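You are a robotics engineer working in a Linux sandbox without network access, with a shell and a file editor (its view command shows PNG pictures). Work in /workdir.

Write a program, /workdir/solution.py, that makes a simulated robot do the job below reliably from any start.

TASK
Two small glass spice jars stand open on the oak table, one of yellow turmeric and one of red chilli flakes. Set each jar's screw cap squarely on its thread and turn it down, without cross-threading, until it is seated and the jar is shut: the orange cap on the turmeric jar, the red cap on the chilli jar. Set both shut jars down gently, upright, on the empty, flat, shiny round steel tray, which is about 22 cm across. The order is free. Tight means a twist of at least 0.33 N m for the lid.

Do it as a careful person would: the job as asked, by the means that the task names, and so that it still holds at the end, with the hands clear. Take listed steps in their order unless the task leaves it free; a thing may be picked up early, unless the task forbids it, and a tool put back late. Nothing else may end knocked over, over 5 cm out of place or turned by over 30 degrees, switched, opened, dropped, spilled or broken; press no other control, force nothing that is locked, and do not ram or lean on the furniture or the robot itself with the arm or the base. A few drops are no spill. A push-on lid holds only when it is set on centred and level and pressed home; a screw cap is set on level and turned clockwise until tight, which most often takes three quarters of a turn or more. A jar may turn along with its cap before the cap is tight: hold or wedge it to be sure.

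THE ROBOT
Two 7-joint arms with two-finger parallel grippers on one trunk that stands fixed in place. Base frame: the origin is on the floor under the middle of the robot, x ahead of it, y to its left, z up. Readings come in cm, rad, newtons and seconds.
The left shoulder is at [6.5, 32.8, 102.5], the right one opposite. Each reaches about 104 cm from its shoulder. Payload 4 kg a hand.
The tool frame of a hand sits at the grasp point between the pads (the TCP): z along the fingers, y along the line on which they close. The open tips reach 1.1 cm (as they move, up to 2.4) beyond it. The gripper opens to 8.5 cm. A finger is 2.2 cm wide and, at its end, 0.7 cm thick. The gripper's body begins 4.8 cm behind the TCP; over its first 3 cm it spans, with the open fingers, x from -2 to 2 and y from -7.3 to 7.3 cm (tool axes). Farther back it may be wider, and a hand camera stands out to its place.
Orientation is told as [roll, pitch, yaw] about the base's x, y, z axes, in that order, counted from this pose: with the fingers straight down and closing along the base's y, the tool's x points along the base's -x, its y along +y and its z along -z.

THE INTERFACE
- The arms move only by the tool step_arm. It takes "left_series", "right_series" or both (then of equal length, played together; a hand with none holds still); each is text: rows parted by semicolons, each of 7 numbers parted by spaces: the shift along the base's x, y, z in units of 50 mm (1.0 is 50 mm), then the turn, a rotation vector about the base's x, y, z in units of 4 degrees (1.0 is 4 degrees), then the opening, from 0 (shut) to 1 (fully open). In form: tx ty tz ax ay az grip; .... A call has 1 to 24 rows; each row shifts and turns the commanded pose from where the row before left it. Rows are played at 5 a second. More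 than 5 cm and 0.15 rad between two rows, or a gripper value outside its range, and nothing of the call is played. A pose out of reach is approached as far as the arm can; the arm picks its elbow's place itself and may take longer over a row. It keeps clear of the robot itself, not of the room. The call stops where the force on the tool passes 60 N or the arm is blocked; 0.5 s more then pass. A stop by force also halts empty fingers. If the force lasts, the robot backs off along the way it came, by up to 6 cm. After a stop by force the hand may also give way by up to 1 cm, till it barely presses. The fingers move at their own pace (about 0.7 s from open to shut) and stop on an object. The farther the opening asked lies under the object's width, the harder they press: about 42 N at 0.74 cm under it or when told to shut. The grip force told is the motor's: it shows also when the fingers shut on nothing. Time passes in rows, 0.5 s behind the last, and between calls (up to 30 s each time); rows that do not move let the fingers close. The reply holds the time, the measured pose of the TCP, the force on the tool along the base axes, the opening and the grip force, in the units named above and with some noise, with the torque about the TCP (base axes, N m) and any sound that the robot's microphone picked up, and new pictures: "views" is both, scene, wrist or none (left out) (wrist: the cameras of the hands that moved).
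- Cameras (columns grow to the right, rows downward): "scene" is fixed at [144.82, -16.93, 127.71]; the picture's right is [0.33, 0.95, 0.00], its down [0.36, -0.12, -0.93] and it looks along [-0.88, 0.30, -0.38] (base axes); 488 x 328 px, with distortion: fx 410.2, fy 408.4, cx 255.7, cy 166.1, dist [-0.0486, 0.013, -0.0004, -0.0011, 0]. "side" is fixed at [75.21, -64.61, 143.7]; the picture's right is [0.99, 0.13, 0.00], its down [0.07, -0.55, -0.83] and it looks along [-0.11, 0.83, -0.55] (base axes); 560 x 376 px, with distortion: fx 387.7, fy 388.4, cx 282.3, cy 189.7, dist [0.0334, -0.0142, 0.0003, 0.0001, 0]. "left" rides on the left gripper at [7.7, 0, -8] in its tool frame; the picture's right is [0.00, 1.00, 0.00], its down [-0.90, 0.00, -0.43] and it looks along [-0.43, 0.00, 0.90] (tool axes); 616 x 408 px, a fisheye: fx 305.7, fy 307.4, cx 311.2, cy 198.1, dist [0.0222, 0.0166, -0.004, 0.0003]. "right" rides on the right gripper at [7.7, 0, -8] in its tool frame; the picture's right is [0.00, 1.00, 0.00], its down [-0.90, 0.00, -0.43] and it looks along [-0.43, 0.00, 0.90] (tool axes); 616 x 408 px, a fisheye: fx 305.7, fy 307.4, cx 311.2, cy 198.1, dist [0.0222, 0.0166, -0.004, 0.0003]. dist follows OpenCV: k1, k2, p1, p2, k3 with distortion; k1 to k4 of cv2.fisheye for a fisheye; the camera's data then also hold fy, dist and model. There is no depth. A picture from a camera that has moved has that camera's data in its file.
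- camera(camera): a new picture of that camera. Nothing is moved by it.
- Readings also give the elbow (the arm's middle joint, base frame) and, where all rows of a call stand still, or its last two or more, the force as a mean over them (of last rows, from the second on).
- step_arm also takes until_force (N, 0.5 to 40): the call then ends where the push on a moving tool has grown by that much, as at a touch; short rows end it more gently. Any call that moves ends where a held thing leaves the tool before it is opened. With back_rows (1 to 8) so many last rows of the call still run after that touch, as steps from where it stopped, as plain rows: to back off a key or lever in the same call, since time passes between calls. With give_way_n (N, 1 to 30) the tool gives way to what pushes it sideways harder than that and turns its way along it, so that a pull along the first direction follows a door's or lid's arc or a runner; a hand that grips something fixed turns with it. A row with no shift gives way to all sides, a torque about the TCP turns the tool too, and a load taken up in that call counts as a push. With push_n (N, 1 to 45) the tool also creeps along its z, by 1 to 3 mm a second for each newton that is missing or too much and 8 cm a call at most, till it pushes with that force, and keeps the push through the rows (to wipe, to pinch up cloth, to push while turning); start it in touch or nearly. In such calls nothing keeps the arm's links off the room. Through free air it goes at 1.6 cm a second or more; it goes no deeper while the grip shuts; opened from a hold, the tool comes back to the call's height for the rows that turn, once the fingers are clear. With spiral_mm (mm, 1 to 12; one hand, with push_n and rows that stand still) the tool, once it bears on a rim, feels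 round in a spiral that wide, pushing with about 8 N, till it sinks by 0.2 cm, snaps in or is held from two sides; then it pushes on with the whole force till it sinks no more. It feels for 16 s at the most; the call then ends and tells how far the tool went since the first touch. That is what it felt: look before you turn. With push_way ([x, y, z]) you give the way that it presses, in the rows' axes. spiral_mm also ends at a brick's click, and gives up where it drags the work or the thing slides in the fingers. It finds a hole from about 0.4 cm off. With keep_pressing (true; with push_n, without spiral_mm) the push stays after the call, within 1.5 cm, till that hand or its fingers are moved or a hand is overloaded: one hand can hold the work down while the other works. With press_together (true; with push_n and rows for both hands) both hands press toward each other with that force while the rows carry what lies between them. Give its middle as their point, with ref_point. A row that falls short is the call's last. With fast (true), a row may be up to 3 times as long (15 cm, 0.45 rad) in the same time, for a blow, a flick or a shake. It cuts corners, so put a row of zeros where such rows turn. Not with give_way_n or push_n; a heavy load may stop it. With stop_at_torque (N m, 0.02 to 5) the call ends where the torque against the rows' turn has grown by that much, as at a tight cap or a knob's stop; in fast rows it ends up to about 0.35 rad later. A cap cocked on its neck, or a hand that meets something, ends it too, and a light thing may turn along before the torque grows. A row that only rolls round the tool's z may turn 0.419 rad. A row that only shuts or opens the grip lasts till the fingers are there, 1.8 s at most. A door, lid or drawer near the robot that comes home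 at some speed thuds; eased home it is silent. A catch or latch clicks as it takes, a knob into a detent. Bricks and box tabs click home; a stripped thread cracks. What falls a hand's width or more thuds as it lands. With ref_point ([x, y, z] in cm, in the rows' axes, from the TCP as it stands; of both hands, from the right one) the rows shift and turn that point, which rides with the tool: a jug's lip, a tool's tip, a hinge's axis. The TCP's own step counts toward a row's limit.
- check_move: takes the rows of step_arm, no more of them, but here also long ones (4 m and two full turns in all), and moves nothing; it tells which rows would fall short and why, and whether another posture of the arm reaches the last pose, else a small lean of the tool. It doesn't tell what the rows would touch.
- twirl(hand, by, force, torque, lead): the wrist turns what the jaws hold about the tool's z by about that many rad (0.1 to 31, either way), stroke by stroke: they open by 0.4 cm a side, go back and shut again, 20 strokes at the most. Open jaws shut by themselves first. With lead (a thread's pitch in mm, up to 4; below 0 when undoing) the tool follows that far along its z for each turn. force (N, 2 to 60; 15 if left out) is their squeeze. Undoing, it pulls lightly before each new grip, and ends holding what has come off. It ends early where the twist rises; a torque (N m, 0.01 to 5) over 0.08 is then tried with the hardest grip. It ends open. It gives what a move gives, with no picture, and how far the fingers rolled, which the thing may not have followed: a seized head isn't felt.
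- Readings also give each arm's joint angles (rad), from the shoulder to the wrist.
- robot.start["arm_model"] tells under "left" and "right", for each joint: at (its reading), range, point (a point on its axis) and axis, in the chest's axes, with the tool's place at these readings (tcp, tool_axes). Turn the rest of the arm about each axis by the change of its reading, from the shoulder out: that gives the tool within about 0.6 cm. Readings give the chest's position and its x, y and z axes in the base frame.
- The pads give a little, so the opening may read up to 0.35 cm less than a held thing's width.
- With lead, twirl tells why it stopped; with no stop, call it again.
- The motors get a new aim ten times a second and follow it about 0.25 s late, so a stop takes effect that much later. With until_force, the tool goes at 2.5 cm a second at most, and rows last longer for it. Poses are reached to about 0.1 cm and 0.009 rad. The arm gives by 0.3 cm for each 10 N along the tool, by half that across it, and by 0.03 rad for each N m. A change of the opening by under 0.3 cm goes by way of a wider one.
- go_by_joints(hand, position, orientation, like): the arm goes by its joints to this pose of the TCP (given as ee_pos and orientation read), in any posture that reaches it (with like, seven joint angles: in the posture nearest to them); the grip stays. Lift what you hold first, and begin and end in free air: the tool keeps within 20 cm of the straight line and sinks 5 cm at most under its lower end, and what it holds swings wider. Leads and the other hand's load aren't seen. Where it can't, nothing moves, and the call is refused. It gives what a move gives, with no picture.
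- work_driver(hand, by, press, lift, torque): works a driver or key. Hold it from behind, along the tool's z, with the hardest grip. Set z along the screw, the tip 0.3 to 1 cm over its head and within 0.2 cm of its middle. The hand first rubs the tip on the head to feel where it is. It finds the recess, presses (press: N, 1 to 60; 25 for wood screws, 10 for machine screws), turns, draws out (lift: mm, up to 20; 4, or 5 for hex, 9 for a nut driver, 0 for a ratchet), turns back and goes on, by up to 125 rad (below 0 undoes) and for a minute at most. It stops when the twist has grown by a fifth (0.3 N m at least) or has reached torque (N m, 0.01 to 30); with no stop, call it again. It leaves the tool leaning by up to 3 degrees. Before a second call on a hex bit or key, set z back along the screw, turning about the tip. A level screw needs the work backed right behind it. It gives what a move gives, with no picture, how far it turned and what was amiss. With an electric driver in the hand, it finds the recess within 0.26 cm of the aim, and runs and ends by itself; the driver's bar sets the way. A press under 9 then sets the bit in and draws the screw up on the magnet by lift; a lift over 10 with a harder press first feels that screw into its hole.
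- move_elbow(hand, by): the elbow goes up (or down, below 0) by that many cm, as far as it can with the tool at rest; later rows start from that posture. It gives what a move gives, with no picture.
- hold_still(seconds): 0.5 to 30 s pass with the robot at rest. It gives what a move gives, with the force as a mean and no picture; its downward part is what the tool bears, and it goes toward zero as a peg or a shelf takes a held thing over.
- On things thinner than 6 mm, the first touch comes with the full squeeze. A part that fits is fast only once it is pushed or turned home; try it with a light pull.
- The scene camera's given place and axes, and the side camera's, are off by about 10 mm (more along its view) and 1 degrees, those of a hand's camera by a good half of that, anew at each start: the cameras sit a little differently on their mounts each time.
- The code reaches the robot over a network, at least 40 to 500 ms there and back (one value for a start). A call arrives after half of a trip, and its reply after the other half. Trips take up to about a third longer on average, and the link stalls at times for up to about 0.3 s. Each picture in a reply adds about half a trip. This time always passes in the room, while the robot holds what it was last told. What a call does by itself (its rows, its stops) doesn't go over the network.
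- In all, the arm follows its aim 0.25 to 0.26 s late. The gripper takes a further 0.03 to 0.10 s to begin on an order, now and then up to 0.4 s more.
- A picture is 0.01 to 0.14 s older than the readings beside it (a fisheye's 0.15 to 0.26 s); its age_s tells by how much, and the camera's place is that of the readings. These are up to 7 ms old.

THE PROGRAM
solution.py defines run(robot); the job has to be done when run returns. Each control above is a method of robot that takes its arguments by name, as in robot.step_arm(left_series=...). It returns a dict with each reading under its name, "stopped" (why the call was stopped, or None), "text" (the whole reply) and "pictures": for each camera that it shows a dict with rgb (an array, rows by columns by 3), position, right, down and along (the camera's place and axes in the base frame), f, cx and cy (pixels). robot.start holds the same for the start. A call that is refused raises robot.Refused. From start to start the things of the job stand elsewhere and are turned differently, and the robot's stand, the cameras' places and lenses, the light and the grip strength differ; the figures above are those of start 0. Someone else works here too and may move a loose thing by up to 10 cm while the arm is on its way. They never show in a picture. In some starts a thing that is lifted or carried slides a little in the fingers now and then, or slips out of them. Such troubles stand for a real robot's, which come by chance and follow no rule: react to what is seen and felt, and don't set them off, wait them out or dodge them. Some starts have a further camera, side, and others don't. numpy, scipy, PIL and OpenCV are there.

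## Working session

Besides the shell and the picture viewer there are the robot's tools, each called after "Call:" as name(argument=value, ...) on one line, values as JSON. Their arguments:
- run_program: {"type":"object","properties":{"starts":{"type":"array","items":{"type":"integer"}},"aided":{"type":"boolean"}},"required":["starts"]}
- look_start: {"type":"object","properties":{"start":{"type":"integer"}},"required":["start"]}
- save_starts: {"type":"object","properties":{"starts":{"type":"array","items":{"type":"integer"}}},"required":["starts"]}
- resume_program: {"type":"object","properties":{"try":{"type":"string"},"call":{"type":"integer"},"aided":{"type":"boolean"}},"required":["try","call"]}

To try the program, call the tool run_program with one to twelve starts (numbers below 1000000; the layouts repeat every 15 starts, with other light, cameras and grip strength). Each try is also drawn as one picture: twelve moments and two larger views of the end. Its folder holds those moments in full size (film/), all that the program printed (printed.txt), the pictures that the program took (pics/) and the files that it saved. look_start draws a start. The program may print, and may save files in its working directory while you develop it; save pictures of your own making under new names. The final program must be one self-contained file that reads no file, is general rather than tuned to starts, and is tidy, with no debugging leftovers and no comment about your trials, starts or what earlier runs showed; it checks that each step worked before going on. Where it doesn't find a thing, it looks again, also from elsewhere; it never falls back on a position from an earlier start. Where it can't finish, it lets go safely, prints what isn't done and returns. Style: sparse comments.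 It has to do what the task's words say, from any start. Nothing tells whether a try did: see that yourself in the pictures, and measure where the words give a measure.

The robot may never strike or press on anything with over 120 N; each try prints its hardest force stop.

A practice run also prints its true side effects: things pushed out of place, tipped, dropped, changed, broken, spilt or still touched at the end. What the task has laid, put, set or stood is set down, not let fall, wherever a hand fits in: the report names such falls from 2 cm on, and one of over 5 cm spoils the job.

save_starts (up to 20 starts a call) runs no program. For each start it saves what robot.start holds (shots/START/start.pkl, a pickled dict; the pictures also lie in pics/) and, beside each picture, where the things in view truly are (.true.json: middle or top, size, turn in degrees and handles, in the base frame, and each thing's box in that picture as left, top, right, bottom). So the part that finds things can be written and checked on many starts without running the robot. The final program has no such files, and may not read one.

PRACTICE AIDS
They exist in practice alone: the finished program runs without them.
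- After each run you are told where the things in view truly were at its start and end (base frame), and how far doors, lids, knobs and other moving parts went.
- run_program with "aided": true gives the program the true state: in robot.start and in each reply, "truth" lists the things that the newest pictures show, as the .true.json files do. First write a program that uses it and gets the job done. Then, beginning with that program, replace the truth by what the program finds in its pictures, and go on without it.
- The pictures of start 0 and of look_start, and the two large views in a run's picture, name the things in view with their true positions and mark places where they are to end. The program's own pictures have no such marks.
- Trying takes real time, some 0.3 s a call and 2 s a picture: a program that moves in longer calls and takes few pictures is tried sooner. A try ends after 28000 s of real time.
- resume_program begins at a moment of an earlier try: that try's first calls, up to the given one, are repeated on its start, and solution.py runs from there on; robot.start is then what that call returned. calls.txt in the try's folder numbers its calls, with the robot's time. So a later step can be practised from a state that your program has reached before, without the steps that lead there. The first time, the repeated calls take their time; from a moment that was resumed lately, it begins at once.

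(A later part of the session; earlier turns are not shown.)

```bash
cd /workdir && cat src/50_job.py
```

```text
# ---------------------------------------------------------------- the job

# Poses for looking round, from the left shoulder; the right arm takes their mirror images.
ROUNDS = [[(49, 0, 15.5, 0, 42), (52, -16.5, 12.5, -20, 42), (54, -11.5, 5.5, -65, 20), (57, -5.5, 5.5, 50, 15)],
          [(66, -3, 12, 10, 45), (62, -24, 12, -35, 40), (45, -20, 16, 20, 30), (52, 8, 12, 25, 35)]]


class Job(Scene):

    # ---- looking

    def look_round(self, arm, poses):
        if arm.posture != "down":
            arm.take_posture("down")
        views = []
        for x, y, z, heading, tilt in poses:
            arm.go(pose(arm.shoulder + [x, y * arm.side, z], heading * arm.side, tilt))
            views.append(arm.look())
        arm.go(arm.home("down"))
        return views

    def survey(self):
        """Find everything anew; the first time, also the table's height and how the cameras sit."""
        tag("survey")  # DEV
        views, z = [], self.table.z if self.table else None
        before = {thing: thing.foot for thing in self.things()}
        for poses in ROUNDS:
            for arm in self.arms:
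                views += self.look_round(arm, poses)
            if z is None:
                fit = calibrate(views)
                if fit is None:
                    continue
                mounts, z = fit
                for arm in self.arms:
                    own = [view for view in views if view.hand == arm.hand]
                    arm.mount, arm.gain = mounts[arm.hand], balance(own, z)
                    for view in own:
                        view.gain = arm.gain
                log("calibrated", z, mounts)  # DEV
            centre = np.append(np.mean([arm.shoulder[:2] for arm in self.arms], 0) + [74, 0], z)
            for thing in self.loose():
                thing.foot = None
            for thing in self.loose():
                thing.foot = search(views, thing, centre, (36, 66), self.things(but=thing), before.get(thing))
                log("found", thing.name, thing.foot)  # DEV
            self.table = Table(views, centre, (36, 66), self.things())
            if self.things() == self.loose():
                break
        for thing, foot in before.items():
            if thing.foot is None or apart(thing.foot, foot) > 1.5:
                thing.misses = 0
        if self.table is None or self.tray.foot is None:
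            raise Setback("the tray was not found")
        self.holder, self.capper = sorted(self.arms, key=lambda arm: apart(arm.shoulder, self.tray.foot))

    def miss(self, thing):
        """Call for a new survey, unless that has found the thing unmoved twice: then it is only hard to see."""
        thing.misses += 1
        if thing.misses <= 2:
            raise Setback(f"the {thing.name} is not where it was")

    def check_others(self, views, but):
        for thing in self.things(but):
            held = any(thing is arm.load for arm in self.arms)
            if not held and any(is_gone(view, thing, self.things(thing)) for view in views):
                self.miss(thing)

    def relocate(self, thing, views, reach=0.0):
        """Correct the thing's place from fresh views, looking as far as `reach` if it has gone; gives the change."""
        others = self.things(but=thing)
        foot, fit = trace(views, [view.past(others) for view in views], thing.mark, thing.foot)
        log("relocate", thing.name, foot, "change", foot - thing.foot, "fit %.2f" % fit)  # DEV
        if vouched(fit, foot, thing.foot) < thing.least_fit or apart(foot, thing.foot) > 2.0:
            foot = search(views, thing, thing.foot, (reach, reach), others) if reach else None
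        if foot is None:
            self.miss(thing)
            foot = thing.foot
        change, thing.foot = norm(foot - thing.foot), foot
        self.check_others(views, but=thing)
        return change

    def follow_tray(self, views, carried):
        """Tells whether the tray has stayed; if not, finds it and what stands on it again."""
        served = [jar for jar in self.jars if self.is_served(jar) and jar is not carried]
        if self.relocate(self.tray, views, reach=14) < 1.5:
            return True
        for jar in served:
            self.relocate(jar, views, reach=14)
        return False

    def see_cap(self, cap):
        """The foot of the cap between the capper's fingers, as both hands' cameras show it."""
        foot, fit = trace_cap([self.capper.look(), self.holder.look()], cap, self.capper.pose)
        log("see_cap", foot, "height %.2f" % (foot[2] - self.table.z), "in hand", (foot - self.capper.place) @ np.array([toward(self.capper.pose[3]), UP]).T, "fit %.2f" % fit)  # DEV
        if fit < 0.25 or self.capper.width < CAP_R:
            raise Setback(f"the {cap.name} is not between the fingers")
        return foot

    def watch_tray(self, arm):
        """Bring a free hand to where its camera has the tray in view."""
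        heading = bearing(self.tray.foot - arm.shoulder) + 15 * arm.side
        place = arm.shoulder + 57 * toward(heading + 8 * arm.side)
        self.travel(arm, pose([*place[:2], self.table.z + 31], heading - 25 * arm.side, 42))

    # ---- moving and gripping

    def travel(self, arm, goal):
        path = self.route(arm, arm.pose, goal, arm.load)
        if path is None:
            snap(self, arm, goal)  # DEV
            raise Setback(f"the {arm.hand} hand has no clear way")
        if arm.load in self.jars:
            self.carry(arm, arm.load, dense(arm.pose, path))
        else:
            arm.go(*path, speed=13.0 if arm.load else 16.0)

    def carry(self, arm, jar, poses):
        """Go by feel; a jar that slid down would shove the tray unfelt, so pass over things in short, watched legs."""
        starts = np.flatnonzero(~self.can_stand(jar, gripped_foot(poses, self.table.z)))[::2]
        stops = np.union1d(starts, starts + 2)
        for leg in np.split(poses, stops[stops < len(poses)]):
            if len(leg) and arm.play(leg, until_force=1.2):
                raise Slip(f"the {jar.name} touched something on its way")
            if has_slid(arm.grip_view, arm.look()):
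                raise Slip(f"the {jar.name} has slid in the fingers")

    def close_on(self, arm, thing):
        arm.grip(0.0)
        if abs(arm.width - 2 * thing.radius) > 0.45:
            raise Setback(f"the {arm.hand} hand has not got the {thing.name}")

    def lift(self, arm, thing):
        if thing in self.jars:
            arm.grip_view = arm.look()
        arm.load, arm.lifted_at = thing, arm.pose
        arm.go(moved(arm.pose, (JAR_LIFT if thing in self.jars else CAP_LIFT) * UP), speed=5.0)

    def set_down(self, arm):
        """Lower the load until it stands; gives by how much it has slid down in the fingers."""
        load = arm.load
        level = self.table.z + (JAR_GRIP if load in self.jars else CAP_GRIP)
        if not arm.touch_down(arm.place[2] - level + 2.2):
            raise Setback(f"the {load.name} did not touch down")
        load.foot, arm.load = gripped_foot(arm.pose, self.table.z), None
        log("touched at %.2f" % (arm.place[2] - level))  # DEV
        return arm.place[2] - level

    def seek_flat_ground(self, arm):
        """Bring a jar that hangs over the tray's rim or some other thing to the nearest flat ground."""
        jar = arm.load
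        shifts = plane((0, 0), (18, 18), 1.0, self.table.z + JAR_GRIP - arm.place[2]).reshape(-1, 3)
        ends = moved(np.tile(arm.pose, (len(shifts), 1)), shifts[norm(shifts, axis=1).argsort()])
        ends = ends[self.can_stand(jar, gripped_foot(ends, self.table.z)) & arm.reaches(ends)][:500]
        room = self.room(ends, hand_points(FULL_OPENING), self.things(but=jar), self.hand_of(self.other(arm)))
        for end in ends[room > 0.5][:40]:
            if apart(end, arm.pose) < 0.5:
                return
            start = moved(arm.pose, 1.8 * UP)
            path = self.route(arm, start, moved(end, min(start[2] - end[2], 4.6) * UP), jar, LOW)
            if path:
                return arm.go(start, *path, speed=6.0)

    def put_back(self, arm):
        if arm.load and arm.width > 2:
            if arm.load in self.jars:
                self.seek_flat_ground(arm)
            else:
                self.travel(arm, moved(arm.lifted_at, CAP_HOVER * UP))
            self.set_down(arm)
        arm.load = None

    def let_go(self, arm):
        """Set down what the hand carries, open it and raise it clear."""
        self.put_back(arm)
        side, low = arm.posture == "side", arm.place[2] < self.table.z + 13
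        if low or arm.width < 5:
            arm.grip(FULL_OPENING if side else CAP_OPENING)
        if low:
            arm.go(over_jar(arm.pose) if side else over_cap(arm.pose), speed=8.0)

    def go_home(self, arm, posture=None):
        self.let_go(arm)
        if norm(arm.pose - arm.home(arm.posture)) > 3:
            self.travel(arm, arm.home(arm.posture))
        if posture not in (None, arm.posture):
            arm.take_posture(posture)

    def take_jar(self, arm, jar, heading):
        tag("take_jar", jar.name)  # DEV
        if arm.posture != "side":
            self.go_home(arm, "side")
        arm.grip(FULL_OPENING)
        self.travel(arm, over_jar(jar_grip(jar.foot, heading)))
        self.relocate(jar, [arm.look()])
        grip = jar_grip(jar.foot, heading)
        arm.go(grip + 0.6 * (over_jar(grip) - grip), speed=8.0)
        self.relocate(jar, [arm.look()])
        arm.go(jar_grip(jar.foot, heading), speed=7.0)
        self.close_on(arm, jar)

    def take_cap(self, cap, tilts):
        tag("take_cap", cap.name)  # DEV
        arm = self.capper
        for _ in range(4):
            pick = self.best_cap_grip(cap, tilts)
            if pick is None:
                break
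            arm.opening = CAP_OPENING
            self.travel(arm, over_cap(pick[0]))
            if self.relocate(cap, [arm.look()], reach=13) < 0.8:
                arm.go(cap_grip(cap.foot, *pick[0][3:]), speed=6.0)
                self.close_on(arm, cap)
                return
        raise Setback(f"the {cap.name} cannot be gripped")

    def bring_cap_near(self, cap):
        """Shift a cap that only a leaning hand can grip to where an upright hand can take it."""
        arm = self.capper
        self.take_cap(cap, (15, 30))
        tag("bring_cap_near", cap.name)  # DEV
        spots = self.free_spots(cap, 2.5)
        spots = spots[arm.reaches(np.array([over_cap(cap_grip(spot, 0, 0)) for spot in spots]), 1.5)]
        ends = np.array([cap_grip(spot, *arm.pose[3:]) for spot in spots])
        room = self.room(ends, hand_points(CAP_OPENING), self.things(but=cap))
        crowding = sum(np.maximum(12 - apart(spots, jar.foot), 0) for jar in self.jars if jar.foot is not None)
        best = (apart(spots, cap.foot) + 2 * crowding + 20 * np.maximum(2 - room, 0)).argmin()
        self.lift(arm, cap)
        self.travel(arm, moved(ends[best], CAP_LIFT * UP))
        self.set_down(arm)
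        self.go_home(arm)

    def bring_jar(self, jar, arm, start, end, hold):
        """Get the jar to the place for capping, and into the holder's grip there."""
        self.take_jar(arm, jar, start[3])
        if norm(start - end) > 1:
            tag("carry", jar.name)  # DEV
            self.check_others([self.other(arm).look()], but=jar)
            self.lift(arm, jar)
            self.travel(arm, moved(end, JAR_LIFT * UP))
            self.check_others([self.other(arm).look(), arm.look()], but=jar)
            if self.set_down(arm) > 0.6:
                raise Slip(f"the {jar.name} has slid in the fingers")
        if arm is self.capper:
            self.go_home(arm, "down")
            self.take_jar(self.holder, jar, hold[3])
        elif norm(start - end) > 1:
            arm.grip(2 * JAR_R + 1.0)
            self.close_on(arm, jar)

    # ---- capping

    def in_holder(self, foot):
        """The nearest foot that lies midway between the holder's fingers."""
        ahead, below = toward(self.holder.pose[3]), self.holder.place * [1, 1, 0] + self.table.z * UP
        return below + ahead * ((foot - below) @ ahead)

    def find_mouth(self, jar):
        tag("find_mouth", jar.name)  # DEV
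        heading = self.holder.pose[3]
        self.capper.opening = CAP_OPENING
        self.travel(self.capper, mouth_sight(jar.foot, heading))
        foot, fit = trace_mouth(self.capper.look(), jar)
        log("mouth", foot, "change", foot - jar.foot, "fit %.2f" % fit)  # DEV
        if fit < 0.3:
            raise Setback(f"the mouth of the {jar.name} is not where it should be")
        jar.foot = self.in_holder(foot)

    def approach_low(self, cap, goal):
        """Carry the cap just over the table toward the goal, as far as there is room."""
        arm = self.capper
        line = between(arm.pose, pose([*goal[:2], arm.place[2]], *arm.pose[3:]), 1.0, 1.0)
        sweep = np.stack([moved(line, rise * UP) for rise in (0, 4, 8, 12)])
        room = self.room(sweep, hand_points(4), self.things(but=cap), self.hand_of(self.holder)).min(0)
        free = np.cumprod((room > 2.2) & self.can_stand(cap, line[:, :3]) & arm.reaches(line)).sum()
        if free > 2:
            arm.go(line[free - 1], speed=10.0)

    def put_cap_on(self, jar):
        arm, cap, heading = self.capper, jar.cap, self.holder.pose[3]
        self.find_mouth(jar)
        self.take_cap(cap, [0])
        tag("put_cap_on", cap.name)  # DEV
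        hover = moved(cap_on_jar(jar.foot, heading), CAP_HOVER * UP)
        self.lift(arm, cap)
        self.approach_low(cap, hover)
        self.travel(arm, hover)
        hang = self.see_cap(cap) - arm.place
        slide = hang[2] + CAP_GRIP
        if abs(slide) > 0.95:
            raise Slip(f"the {cap.name} has slid in the fingers")
        seat = jar.foot + CAP_SET * UP - hang
        for miss in (0.0, 0.5, -0.5):
            arm.go(pose(seat + miss * toward(heading) + 1.8 * UP, heading, 0), speed=4.0)
            arm.touch_down(2.6, 4.0)
            log("cap height %.2f" % (arm.place[2] - seat[2]))  # DEV
            if arm.place[2] > seat[2] + 0.35:
                arm.nudge(rows=5, push_n=8, spiral_mm=6)
                log("cap height after spiral %.2f" % (arm.place[2] - seat[2]))  # DEV
            foot = self.see_cap(cap)
            if foot[2] < self.table.z + CAP_SET + 0.5:
                break
            arm.go(moved(arm.pose, UP), speed=4.0)
        else:
            arm.go(hover, speed=5.0)
            raise Setback(f"the {cap.name} does not go on")
        arm.load, jar.foot = None, foot * [1, 1, 0] + self.table.z * UP
        jar.set_capped(True)
        if abs(foot[2] - arm.place[2] + CAP_GRIP) > 0.35:
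            self.grip_cap_on(jar)

    def grip_cap_on(self, jar):
        arm, heading = self.capper, self.holder.pose[3]
        grip = cap_on_jar(self.in_holder(jar.foot), heading)
        arm.grip(CAP_OPENING)
        if norm(arm.pose - grip) > 4:
            self.travel(arm, moved(grip, 4 * UP))
        arm.go(grip, speed=4.0)
        self.close_on(arm, jar.cap)

    def turn_cap(self, jar, way, most):
        """Turn, clockwise for way 1, in strokes that keep clear of the holder's camera; gives the twist."""
        arm, middle, twist = self.capper, self.holder.pose[3], 0.0
        while way * jar.turned < most and twist < (AIM_NM - 0.03 if jar.turned > LEAST_TURN else BINDING_NM):
            left = 35 + way * (arm.pose[3] - middle)
            if left < 2.5:
                self.swing_open(middle + 35 * way)
                self.close_on(arm, jar.cap)
                continue
            swing = way * min(left, 11.8, max(2.5, (AIM_NM - twist) / 0.028))
            ease = np.clip([0.015, 0.015, 0.03] * (arm.force - 3 * UP), -0.12, 0.12)
            if arm.nudge(ease, -swing, rows=2):
                raise Setback(f"the hand was stopped while it turned the {jar.cap.name}")
            self.holder.note(arm.reply)
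            jar.turned += swing
            if way > 0:
                twist = max(twist, (arm.torque[2] - self.holder.torque[2]) / 2)
            log("turned %.0f twist %.2f" % (jar.turned, twist))  # DEV
        return twist

    def swing_open(self, heading):
        self.capper.grip(2 * CAP_R + 1.0)
        self.capper.nudge(swing=heading - self.capper.pose[3], rows=5)

    def shut(self, jar):
        """Screw the cap on; one that binds early or stays high is taken off again."""
        arm, cap = self.capper, jar.cap
        if jar.capped:
            self.grip_cap_on(jar)
        else:
            self.put_cap_on(jar)
        tag("tighten", jar.name)  # DEV
        twist = self.turn_cap(jar, 1, MOST_TURN)
        print(jar.name, "turned %.0f twist %.2f" % (jar.turned, twist))  # DEV
        self.swing_open(self.holder.pose[3])
        if twist > TIGHT_NM and jar.turned > LEAST_TURN and self.see_cap(cap)[2] < self.table.z + CAP_SET + 0.2:
            jar.tight = True
            return
        self.close_on(arm, cap)
        jar.turned = min(jar.turned, 300)
        self.turn_cap(jar, -1, 40)
        self.swing_open(self.holder.pose[3])
        self.close_on(arm, cap)
        if not arm.nudge(CAP_HOVER * UP, rows=10, until_force=6):
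            arm.load = cap
            jar.set_capped(False)
        raise Setback(f"the {cap.name} did not take the thread")

    # ---- serving

    def serve(self, arm, jar, kinds):
        """Stand the gripped jar on the tray by one of these kinds of path, while the other hand watches the tray."""
        tag("serve", jar.name)  # DEV
        free = self.other(arm)
        if free.posture != "down":
            self.go_home(free, "down")
        self.let_go(free)
        self.watch_tray(free)
        self.follow_tray([free.look()], jar)
        for kind in kinds:
            start = arm.pose if arm.load else moved(arm.pose, JAR_LIFT * UP)
            ends = moved(self.tray_grips(arm, jar)[0][:10], JAR_LIFT * UP)
            end = next((end for end in ends if self.route(arm, start, end, jar, kind)), None)
            if end is None:
                self.go_home(free)
                continue
            if not arm.load:
                self.lift(arm, jar)
            jar.underway = True
            self.travel(arm, end)
            jar.foot = gripped_foot(end, self.table.z)
            if self.follow_tray([free.look(), arm.look()], jar):
                self.set_down(arm)
                jar.underway = False
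                self.let_go(arm)
                self.relocate(jar, [arm.look(), free.look()])
                self.go_home(free)
                return
        raise Setback(f"the {arm.hand} hand has no way to the tray")

    def next_jar(self):
        """Take the jar that is easiest now through all its steps."""
        waiting = [jar for jar in self.jars if jar.foot is not None and (jar.underway or not self.is_served(jar))
                   and (jar.capped or jar.cap.foot is not None)]
        for jar in waiting:
            if not jar.capped and not self.capper.reaches(over_cap(cap_grip(jar.cap.foot, 0, 0)), 0.6):
                self.bring_cap_near(jar.cap)
        plans = [((jar.tight and self.plan_serving(jar)) or self.plan_work(jar), jar) for jar in waiting]
        log("plans", [(jar.name, plan and (round(plan[0]), plan[1].hand, *plan[2:])) for plan, jar in plans])  # DEV
        plans = [(plan, jar) for plan, jar in plans if plan]
        if not plans:
            raise Setback("no jar can be worked on")
        (_, arm, start, end, hold), jar = min(
            plans, key=lambda pair: pair[0][0] + apart(pair[1].foot, self.holder.shoulder))
        self.go_home(self.other(arm))
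        if end is None:
            self.take_jar(arm, jar, start[3])
            return self.serve(arm, jar, (LOW, LOW, OVER))
        self.bring_jar(jar, arm, start, end, hold)
        self.bad_spots.append(jar.foot)
        if not jar.tight:
            self.shut(jar)
        self.bad_spots.pop()
        self.serve(self.holder, jar, (LOW, LOW))

    def clear_hands(self):
        """The capper leaves first if it can, over the holder's arm while that is still low."""
        for arm in self.arms:
            self.put_back(arm)
        with contextlib.suppress(Setback):
            self.go_home(self.capper)
        self.go_home(self.holder)
        self.go_home(self.capper)

    def left_to_do(self):
        return [jar for jar in self.jars if not self.is_served(jar)]

    def work(self):
        """Work and look in turn, until a look shows both jars on the tray or nothing helps any more."""
        informed, last, repeats = False, None, 0
        for _ in range(16):
            try:
                if self.holder:
                    self.clear_hands()
                if not informed:
                    self.survey()
                    if not self.left_to_do():
                        return
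                informed = False
                while self.left_to_do():
                    self.next_jar()
            except (Setback, self.refused) as why:
                print("Trying again:", why)
                log("SETBACK", why)  # DEV
                informed = isinstance(why, Slip)
                repeats, last = repeats + 1 if str(why) == last and not informed else 0, str(why)
                if repeats == 3:
                    break
        for arm in (self.capper, self.holder) if self.holder else ():
            with contextlib.suppress(Setback, self.refused):
                self.go_home(arm)


def run(robot):
    job = Job(robot)
    with dumping():  # DEV
        job.work()  # DEV
    job.work()  # FINAL
    for jar in job.left_to_do():
        print(f"Not done: the {jar.name} is not", "on the tray" if jar.tight else "shut and on the tray")
```

```bash
cd /workdir && cat src/10_view.py src/20_find.py
```

```text
# ---------------------------------------------------------------- pictures

def fisheye(points, lens):
    """Pixels of points that are given in the camera's own axes."""
    fx, fy, cx, cy, k = lens
    x, y, z = np.moveaxis(points, -1, 0)
    r = np.hypot(x, y)
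    t = np.arctan2(r, z)
    t2 = t * t
    s = t * (1 + t2 * (k[0] + t2 * (k[1] + t2 * (k[2] + t2 * k[3])))) / np.maximum(r, 1e-9)
    s = np.where(t < 1.35, s, 1e3)
    return np.stack([cx + fx * x * s, cy + fy * y * s], -1)


def sample(image, uv):
    flat = uv.reshape(-1, 2).astype(np.float32)
    rows = -(-len(flat) // 1024)
    padded = np.zeros((rows * 1024, 2), np.float32)
    padded[:len(flat)] = flat
    out = cv2.remap(image, padded.reshape(rows, 1024, 2), None, cv2.INTER_LINEAR)
    return out.reshape(rows * 1024, -1)[:len(flat)].reshape(uv.shape[:-1] + image.shape[2:])


def plane(centre, half, step, z):
    xs = centre[0] + np.arange(-half[0], half[0] + step / 2, step)
    ys = centre[1] + np.arange(-half[1], half[1] + step / 2, step)
    x, y = np.meshgrid(xs, ys, indexing="ij")
    return np.stack([x, y, np.full_like(x, z)], -1)


def drum(radius, height):
    ring = radius * toward(np.arange(0.0, 360, 22.5))
    return np.vstack([ring, ring + height * UP])


def tints(rgb, gain):
    """How much each pixel looks like each material; `gain` balances the picture on the table's wood."""
    raw = cv2.GaussianBlur(rgb.astype(np.float32), (0, 0), 0.6)
    r, g, b = np.moveaxis(raw * gain.astype(np.float32), -1, 0)
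    total = r + g + b + 20
    redness = (r - 2 * g + b) / total
    richness = (0.5 * r - b) / (0.5 * total + 190)
    warmth = (r - b) / (r + 8)
    rich = ramp(richness, 0.06, 0.15) * ramp(redness, 0.3, 0.18)

    # Glare makes the caps pale, but leaves their hue.
    hue, chroma = (g - b) / np.maximum(r - b + 10, 10), (r - g) / (0.5 * total + 190)
    vivid = np.maximum(ramp(chroma, 0.145, 0.19), ramp(raw[..., 0], 232, 248) * ramp(chroma, 0.05, 0.1))
    red = np.maximum(ramp(redness, 0.08, 0.24), ramp(chroma, 0.07, 0.13) * ramp(hue, 0.26, 0.18))
    orange = np.maximum(rich * ramp(redness, -0.1, -0.04), vivid * ramp(hue, 0.24, 0.31))
    return {"red": red,
            "orange": orange,
            "yellow": rich * ramp(redness, 0.05, -0.01),
            "steel": ramp(warmth, 0.42, 0.28),
            "paper": ramp(warmth, 0.48, 0.38) * ramp(total, 170, 260),
            "wood": ramp(warmth, 0.33, 0.41) * (1 - red) * (1 - np.maximum(rich, orange))}


class View:
    """A hand camera's picture; `mount` is the shift and turn by which the camera sits askew."""

    def __init__(self, hand, picture, tcp, axes, width, mount, gain):
        self.hand, self.rgb, self.gain = hand, np.ascontiguousarray(picture["rgb"]), gain
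        self.tcp, self.tool = tcp, axes
        self.lens = (picture["f"], picture["fy"], picture["cx"], picture["cy"], picture["dist"])
        self.told_place = np.array(picture["position"], float)
        told = np.column_stack([picture[k] for k in ("right", "down", "along")])
        self.told_axes = Rotation.from_matrix(told).as_matrix()
        self.remount(mount)
        self.clear = self.beside_fingers(width)

    def remount(self, mount):
        self.place = self.told_place + self.told_axes @ mount[:3]
        self.axes = self.told_axes @ turn(mount[3:])

    def tints(self):
        return tints(self.rgb, self.gain)

    def project(self, points):
        return fisheye((points - self.place) @ self.axes, self.lens)

    def rays(self, uv):
        """Directions, in the camera's own axes, in which these pixels look."""
        fx, fy, cx, cy, k = self.lens
        a = (np.asarray(uv, float) - [cx, cy]) / [fx, fy]
        r = np.maximum(norm(a, axis=-1), 1e-9)
        t = r.copy()
        for _ in range(12):
            t2 = t * t
            t = r / (1 + t2 * (k[0] + t2 * (k[1] + t2 * (k[2] + t2 * k[3]))))
        return np.concatenate([a * (np.sin(t) / r)[..., None], np.cos(t)[..., None]], -1)

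    def on_plane(self, rays, z):
        d = rays @ self.axes.T
        return self.place + d * ((z - self.place[2]) / np.minimum(d[..., 2], -1e-3))[..., None]

    def outline(self, points):
        return cv2.convexHull(np.clip(self.project(points), -3000, 3000).astype(np.int32))

    def beside_fingers(self, width):
        mask = np.zeros(self.rgb.shape[:2], np.uint8)
        w, tip = width / 2, tip_reach(width)
        parts = [(1.25, (w - 0.05, w + 1.35), (tip - 4.0, tip + 0.1)),
                 (2.1, (w - 0.3, w + 3.4), (tip - 6.2, tip - 3.7)),
                 (2.1, (0.0, 7.5), (-7.0, -4.6))]
        for (x, ys, zs), side in itertools.product(parts, (-1, 1)):
            corners = np.array(list(itertools.product((-x, 0, x), side * np.array(ys), zs)))
            cv2.fillConvexPoly(mask, self.outline(self.tcp + corners @ self.tool.T), 1)
        clear = 1.0 - mask.astype(np.float32)
        clear[:2] = clear[-2:] = clear[:, :2] = clear[:, -2:] = 0
        return clear

    def past(self, things, taller=5.0):
        """The clear part of the picture, less what those of the things cover that are `taller` than this."""
        clear = self.clear.copy()
        for thing in things:
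            points = thing.foot + drum(thing.radius + 0.4, thing.height)
            if thing.height > taller and np.abs(self.project(points)).max() < 1500:
                cv2.fillConvexPoly(clear, self.outline(points), 0)
        return clear

    def grain(self, points, things=()):
        """The picture laid on a grid of points, with only its fine texture left; and where it is valid."""
        uv = self.project(points)
        grey = np.log(sample(self.rgb.astype(np.float32).mean(2), uv) + 8)
        valid = (sample(self.past(things, 0), uv) > 0.99) & (norm(points - self.place, axis=-1) < 75)
        fine = cv2.GaussianBlur(grey, (0, 0), 1.0) - cv2.GaussianBlur(grey, (0, 0), 5)
        return fine / np.sqrt(cv2.GaussianBlur(fine * fine, (0, 0), 8) + 1e-5), valid


# ---------------------------------------------------------------- camera mounts and table height

def match_grain(views, z, step, patch, search):
    """Pairs of rays, from two views each, that meet the same spot of the table's grain."""
    centre = np.mean([v.place for v in views], 0) + [16, 0, 0]
    grid = plane(centre, (32, 62), step, z)
    flat = [v.grain(grid) for v in views]
    r, s = round(patch / step), round(search / step)
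    inside = [cv2.erode(ok.astype(np.uint8), np.ones((2 * r + 9,) * 2), borderValue=0) for _, ok in flat]
    found = []
    for a, b in itertools.combinations(range(len(views)), 2):
        spots, pitch = [], round(3.0 / step)
        for i, j in np.argwhere((inside[a] & inside[b])[::pitch, ::pitch]) * pitch:
            if min(i, j) < r + s or i + r + s >= grid.shape[0] or j + r + s >= grid.shape[1]:
                continue
            fit = cv2.matchTemplate(flat[b][0][i - r - s:i + r + s + 1, j - r - s:j + r + s + 1],
                                    flat[a][0][i - r:i + r + 1, j - r:j + r + 1], cv2.TM_CCOEFF_NORMED)
            _, best, _, (v, u) = cv2.minMaxLoc(fit)
            if best < 0.6 or not (0 < u < 2 * s and 0 < v < 2 * s):
                continue
            near = fit[u - 1:u + 2, v - 1:v + 2].astype(float)
            slope = np.array([near[2, 1] - near[0, 1], near[1, 2] - near[1, 0]]) / 2
            skew = (near[0, 2] + near[2, 0] - near[0, 0] - near[2, 2]) / 4
            bend = np.array([[2 * best - near[2, 1] - near[0, 1], skew],
                             [skew, 2 * best - near[1, 2] - near[1, 0]]])
            if np.linalg.eigvalsh(bend)[0] < 0.004:
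                continue
            shift = (np.array([u - s, v - s]) + np.linalg.solve(bend, slope)) * step
            weight = np.linalg.cholesky(bend / np.trace(bend))
            spots.append((grid[i, j], grid[i, j] + [*shift, 0], weight))
        if len(spots) > 5:
            pa, pb, weights = map(np.array, zip(*spots))
            va, vb = views[a], views[b]
            found.append((va, (pa - va.place) @ va.axes, vb, (pb - vb.place) @ vb.axes, weights))
    return found


def calibrate(views):
    """Both mounts and the table's height that make all views agree on the grain, or None."""
    def misfit(x, pairs, spread):
        for v in views:
            v.remount(x[:6] if v.hand == "left" else x[6:12])
        gaps = [np.einsum("ni,nij->nj", (va.on_plane(ra, x[12]) - vb.on_plane(rb, x[12]))[:, :2], w).ravel()
                for va, ra, vb, rb, w in pairs]
        return np.concatenate(gaps + [spread * x[:12] / np.tile([1.5] * 3 + [0.03] * 3, 2)])

    def agreement(z):
        grid = plane(np.mean([v.place for v in views], 0) + [16, 0, 0], (25, 50), 0.6, z)
        flat = [v.grain(grid) for v in views]
        return np.mean(np.concatenate([(a * b)[va & vb] for (a, va), (b, vb) in itertools.combinations(flat, 2)]))

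    top = min(v.tcp[2] for v in views)
    x = np.append(np.zeros(12), max(np.arange(top - 42, top - 11, 1.5), key=agreement))
    for step, patch, search, spreads in ((0.2, 3.6, 3.6, (0.5, 0.15)), (0.125, 2.2, 0.8, (0.06,)),
                                         (0.125, 2.2, 0.4, (0.025,))):
        pairs = match_grain(views, x[12], step, patch, search)
        if sum(len(p[1]) for p in pairs) < 150:
            return None
        for spread in spreads:
            x = least_squares(misfit, x, args=(pairs, spread), loss="cauchy", f_scale=spread,
                              x_scale="jac", max_nfev=40).x
        gaps = np.abs(misfit(x, pairs, 0)[:-12])
    if np.median(gaps) > 0.06:
        return None
    return {"left": x[:6], "right": x[6:12]}, x[12]


def balance(views, z):
    """Gains that give the table's wood a set colour in these views of one camera."""
    grid = plane(np.mean([v.place for v in views], 0) + [16, 0, 0], (20, 45), 0.6, z)
    pixels = np.concatenate([sample(v.rgb, v.project(grid))[sample(v.clear, v.project(grid)) > 0.99]
                             for v in views]).astype(float)
    warmth = (pixels[:, 0] - pixels[:, 2]) / (pixels[:, 0] + 8)
    return np.array([160, 120, 80]) / np.median(pixels[warmth > 0.7 * np.percentile(warmth, 75)], 0)


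# ---------------------------------------------------------------- finding things

class Thing:
    """An upright cylinder. Its `mark` is the coloured stretch by which it is seen: tint, radius, low, high."""

    def __init__(self, name, radius, height, mark, least_fit):
        self.name, self.radius, self.height = name, radius, height
        self.mark, self.least_fit = mark, least_fit
        self.foot, self.misses = None, 0


class Jar(Thing):
    def __init__(self, name, spice, cap_tint):
        super().__init__(name + " jar", JAR_R, JAR_H, None, 0.24)
        self.cap = Thing(cap_tint + " cap", CAP_R, CAP_H, (cap_tint, 1.9, 0.1, 1.7), 0.52)
        self.spice, self.underway = spice, False
        self.set_capped(False)

    def set_capped(self, capped):
        self.capped, self.tight, self.turned = capped, False, 0.0
        self.height = CAP_SET + CAP_H if capped else JAR_H
        self.mark = (self.cap.mark[0], 1.95, 5.9, CAP_SEATED + 1.7) if capped else (self.spice, 1.95, 5.9, 7.3)


def ring_mean(image, valid, inner, outer, step):
    """Mean of the valid cells in a ring round each cell, and the share of the ring that is valid."""
    n = int(outer / step) + 1
    r = step * np.hypot(*np.mgrid[-n:n + 1, -n:n + 1])
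    ring = ((r >= inner) & (r <= outer)).astype(np.float32)
    total, share = (cv2.filter2D(a, -1, ring / ring.sum(), borderType=cv2.BORDER_CONSTANT)
                    for a in (image * valid, valid))
    return total / np.maximum(share, 1e-3), share


def likely_feet(views, masks, mark, centre, half):
    """A few feet at which a patch of the mark's tint and size lines up in all views."""
    tint, radius, low, high = mark
    step = 0.35
    grid = plane(centre, half, step, centre[2] + (low + high) / 2)
    total, weight = np.zeros(grid.shape[:2]), np.full(grid.shape[:2], 0.4)
    for view, mask in zip(views, masks):
        uv = view.project(grid)
        image, valid = sample(view.tints[tint], uv), sample(mask, uv)
        core, seen = ring_mean(image, valid, 0, 0.85 * radius, step)
        around, _ = ring_mean(image, valid, radius + 0.7, radius + 2.0, step)
        seen = ramp(seen, 0.2, 0.7) * (norm(grid - view.place, axis=-1) < 85)
        total += seen * (core - around)
        weight += seen
    score, feet = total / weight, []
    least = max(0.12, 0.4 * score.max())
    while len(feet) < 6 and score.max() > least:
        best = grid[np.unravel_index(score.argmax(), score.shape)]
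        feet.append(np.append(best[:2], centre[2]))
        score[apart(grid, best) < 1.5 * radius] = 0
    return feet


def silhouette(eye, radius, low, high, grow):
    """Points on the outline of an upright cylinder as seen from `eye`, moved outward by each of `grow`."""
    graze = np.degrees(np.arccos(min(radius / max(norm(eye[:2]), 1e-6), 1)))
    angles = np.linspace(-180, 180, 48, endpoint=False)
    heights = np.where(np.abs(angles) < graze, low, high)
    along = toward(angles + bearing(eye) + 90)
    if graze > 30 and high - low > 1:
        angles = np.append(angles, np.repeat([-graze, graze], 5))
        heights = np.append(heights, np.tile(np.linspace(low, high, 7)[1:-1], 2))
        along = np.vstack([along, np.tile(UP, (10, 1))])
    points = radius * toward(angles + bearing(eye)) + np.outer(heights, UP)
    outward = np.cross(along, points - eye)
    outward *= np.sign(np.sum(outward * (points - UP * (low + high) / 2), 1))[:, None]
    return points + np.multiply.outer(grow, outward / np.maximum(norm(outward, axis=1), 1e-9)[:, None])


def contrast(views, masks, mark, foot, gap, axes=np.eye(3)):
    """How well the mark's tint ends at its outline, from 0 to 1."""
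    tint, *shape = mark
    total, weight = 0.0, 0.1
    for view, mask in zip(views, masks):
        eye = (view.place - foot) @ axes
        grow = np.array([-1.0, -0.6, -0.25, 0.25, 0.6, 1.0]) * max(gap, norm(eye) / 200)
        uv = view.project(foot + silhouette(eye, *shape, grow) @ axes.T)
        image, valid = sample(view.tints[tint], uv), sample(mask, uv).min(0)
        total += np.mean(valid * (image[:3].mean(0) - image[3:].mean(0)))
        weight += valid.mean()
    return total / weight


def climb(score, count, gaps):
    """The `count` numbers near zero at which score(numbers, gap) is highest, found from coarse to fine."""
    x = np.zeros(count)
    for gap in gaps:
        simplex = x + gap * (np.vstack([np.zeros(count), np.eye(count)]) - 1 / (count + 1))
        x = minimize(lambda y: -score(y, gap), x, method="Nelder-Mead",
                     options={"initial_simplex": simplex, "xatol": 0.005, "fatol": 1e-3}).x
    return x


def share(views, masks, tints, points):
    """How much of these points, which may differ from view to view, shows one of the tints."""
    total, weight = 0.0, 0.05
    for view, mask, spots in zip(views, masks, points):
        uv = view.project(spots)
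        valid = sample(mask, uv)
        total += np.mean(valid * np.max([sample(view.tints[tint], uv) for tint in tints], 0))
        weight += valid.mean()
    return total / weight


def jar_likeness(views, masks, jar, foot, others):
    """A jar shows spice or label below its mark; unlike a cup in a spice box, it has bare table round it."""
    angles, heights = np.meshgrid(np.linspace(-40, 40, 5), np.linspace(1.2, 5.0, 5))
    fronts = [foot + JAR_R * toward(angles + bearing(view.place - foot)) + heights[..., None] * UP for view in views]
    likeness = ramp(share(views, masks, (jar.spice, "paper"), fronts), 0.2, 0.6)
    ground = foot + np.vstack([radius * toward(np.arange(0.0, 360, 15)) for radius in (3.5, 5.0)])
    for other in others:
        ground = ground[apart(ground, other.foot) > other.radius + 1]
    if len(ground) > 10 and not jar.capped:
        likeness *= ramp(share(views, masks, ["wood"], [ground] * len(views)), 0.3, 0.7)
    return likeness


def trace(views, masks, mark, foot):
    """The foot near the given one at which the mark's outline fits best, and how well it fits."""
    shift = climb(lambda s, gap: contrast(views, masks, mark, foot + [*s, 0], gap), 2, (1.0, 0.45, 0.2))
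    foot = foot + [*shift, 0]
    return foot, contrast(views, masks, mark, foot, 0.6)


def trace_mouth(view, jar):
    """Like trace, for an open jar seen from straight above: its mouth shows within its shoulder."""
    def fit(foot, gap):
        marks = (jar.spice, 1.25, JAR_H - 0.1, JAR_H), (jar.spice, 2.05, 7.0, 7.3)
        return np.mean([contrast([view], [view.clear], mark, foot, gap) for mark in marks])

    guess = max(plane(jar.foot, (1.5, 1.5), 0.25, jar.foot[2]).reshape(-1, 3), key=lambda foot: fit(foot, 0.4))
    foot = guess + [*climb(lambda shift, gap: fit(guess + [*shift, 0], gap), 2, (0.25, 0.15)), 0]
    return foot, fit(foot, 0.6)


def trace_cap(views, cap, grip):
    """Like trace, for a cap between upright fingers: it may sit ahead of its usual place, or higher or lower."""
    tint, masks, ways = cap.mark[0], [view.clear for view in views], np.array([toward(grip[3]), UP])
    glint = cv2.getStructuringElement(cv2.MORPH_ELLIPSE, (13, 13))
    for view in views:
        view.tints[tint] = cv2.morphologyEx(view.tints[tint], cv2.MORPH_CLOSE, glint)

    def fit(foot, gap):
        return contrast(views, masks, cap.mark, foot, gap)

    shifts = itertools.product(np.arange(-0.6, 0.7, 0.3), np.arange(-1.5, 2.6, 0.25) - CAP_GRIP)
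    guess = max(grip[:3] + np.array(list(shifts)) @ ways, key=lambda foot: fit(foot, 0.4))
    foot = guess + climb(lambda shift, gap: fit(guess + shift @ ways, gap), 2, (0.25, 0.15)) @ ways
    return foot, fit(foot, 0.4)


def vouched(fit, foot, before):
    """A fit counts for more where the thing stood before."""
    return 1.7 * fit if before is not None and apart(foot, before) < 1 else fit


def search(views, thing, centre, half, others, before=None):
    """The thing's foot within `half` of `centre`, or None."""
    masks = [view.past(others) for view in views]
    best, best_fit = None, thing.least_fit
    for guess in likely_feet(views, masks, thing.mark, centre, half) + ([] if before is None else [before]):
        foot, fit = trace(views, masks, thing.mark, guess)
        if isinstance(thing, Jar):
            fit *= jar_likeness(views, masks, thing, foot, others)
        fit = vouched(fit, foot, before)
        log("   search", thing.name, foot, round(fit, 2))  # DEV
        if fit > best_fit:
            best, best_fit = foot, fit
    return best


def is_gone(view, thing, others):
    """Whether bare wood shows where the thing should stand."""
    _, radius, _, high = thing.mark
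    if norm(thing.foot - view.place) > 70:
        return False
    mask = view.past(others)
    uv = view.project(thing.foot + high * UP + max(radius - 1.5, 1.0) * toward(np.arange(0.0, 360, 15)))
    bare = np.mean(sample(mask * view.tints["wood"], uv))
    return bare > (0.15 if radius > 5 else 0.8) and contrast([view], [mask], thing.mark, thing.foot, 0.6) < 0.15


def has_slid(before, now):
    """Whether the bands on a held jar's near side have shifted between two views of that hand's camera."""
    angles, heights = np.meshgrid(np.linspace(150, 210, 7), np.arange(6.0, 10.5, 0.05))
    side = 1.85 * toward(angles) + (heights[..., None] - JAR_GRIP) * UP + [JAR_AHEAD, 0, 0]

    def bands(view, drop):
        points = view.tcp + (side - drop * UP) @ frame(pose(np.zeros(3), 0, SIDE_TILT)) @ view.tool.T
        colours = np.log(sample(view.rgb, view.project(points)).mean(1) + 8)
        steps = (colours[6:] - colours[:-6]).ravel()
        return steps / norm(steps)

    fit, drop = max((bands(before, 0) @ bands(now, drop), drop) for drop in np.arange(-0.5, 3.5, 0.1))
    log("has_slid %.1f fit %.2f" % (drop, fit))  # DEV
    return drop > 1.05 or fit < 0.5


class Table:
    """The table top: its height, and how far each spot is from its edge and from unknown clutter."""

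    STEP = 0.25

    def __init__(self, views, centre, half, things):
        self.z = centre[2]
        grid = plane(centre, half, self.STEP, self.z)
        self.corner = grid[0, 0]
        flat = [view.grain(grid, things) for view in views]
        seen = sum(ok for _, ok in flat)
        wood = sum(ok * sample(view.tints["wood"], view.project(grid)) for view, (_, ok) in zip(views, flat))
        wood = cv2.morphologyEx((wood > 0.5 * seen).astype(np.uint8), cv2.MORPH_OPEN, np.ones((13, 13)))
        _, labels, stats, _ = cv2.connectedComponentsWithStats(wood)
        top = np.zeros_like(wood)
        largest = labels == 1 + stats[1:, cv2.CC_STAT_AREA].argmax()
        cv2.fillConvexPoly(top, cv2.convexHull(cv2.findNonZero(largest.astype(np.uint8))), 1)
        self.edge = self.depth(top)

        # Whatever stands above the top makes the views disagree about its grain.
        agree, pairs = 0.0, 0
        for (a, ok_a), (b, ok_b) in itertools.combinations(flat, 2):
            both = (ok_a & ok_b).astype(np.float32)
            ab, aa, bb, share = (cv2.GaussianBlur(x * both, (0, 0), 4) for x in (a * b, a * a, b * b, 1))
            agree = agree + (share > 0.95) * ab / np.sqrt(aa * bb + 1e-6)
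            pairs = pairs + (share > 0.95)
        clutter = ((agree < 0.35 * pairs) & (self.edge > 6)).astype(np.uint8)
        clutter = cv2.morphologyEx(clutter, cv2.MORPH_OPEN, np.ones((11, 11)))
        self.room = np.minimum(self.depth(1 - clutter), 50) - self.depth(clutter)

    def depth(self, mask):
        return self.STEP * cv2.distanceTransform(mask, cv2.DIST_L2, 5)

    def read(self, chart, points):
        cells = np.rint((points - self.corner)[..., :2] / self.STEP).astype(int)
        cells = np.clip(cells, 0, np.array(chart.shape) - 1)
        return chart[cells[..., 0], cells[..., 1]]
```

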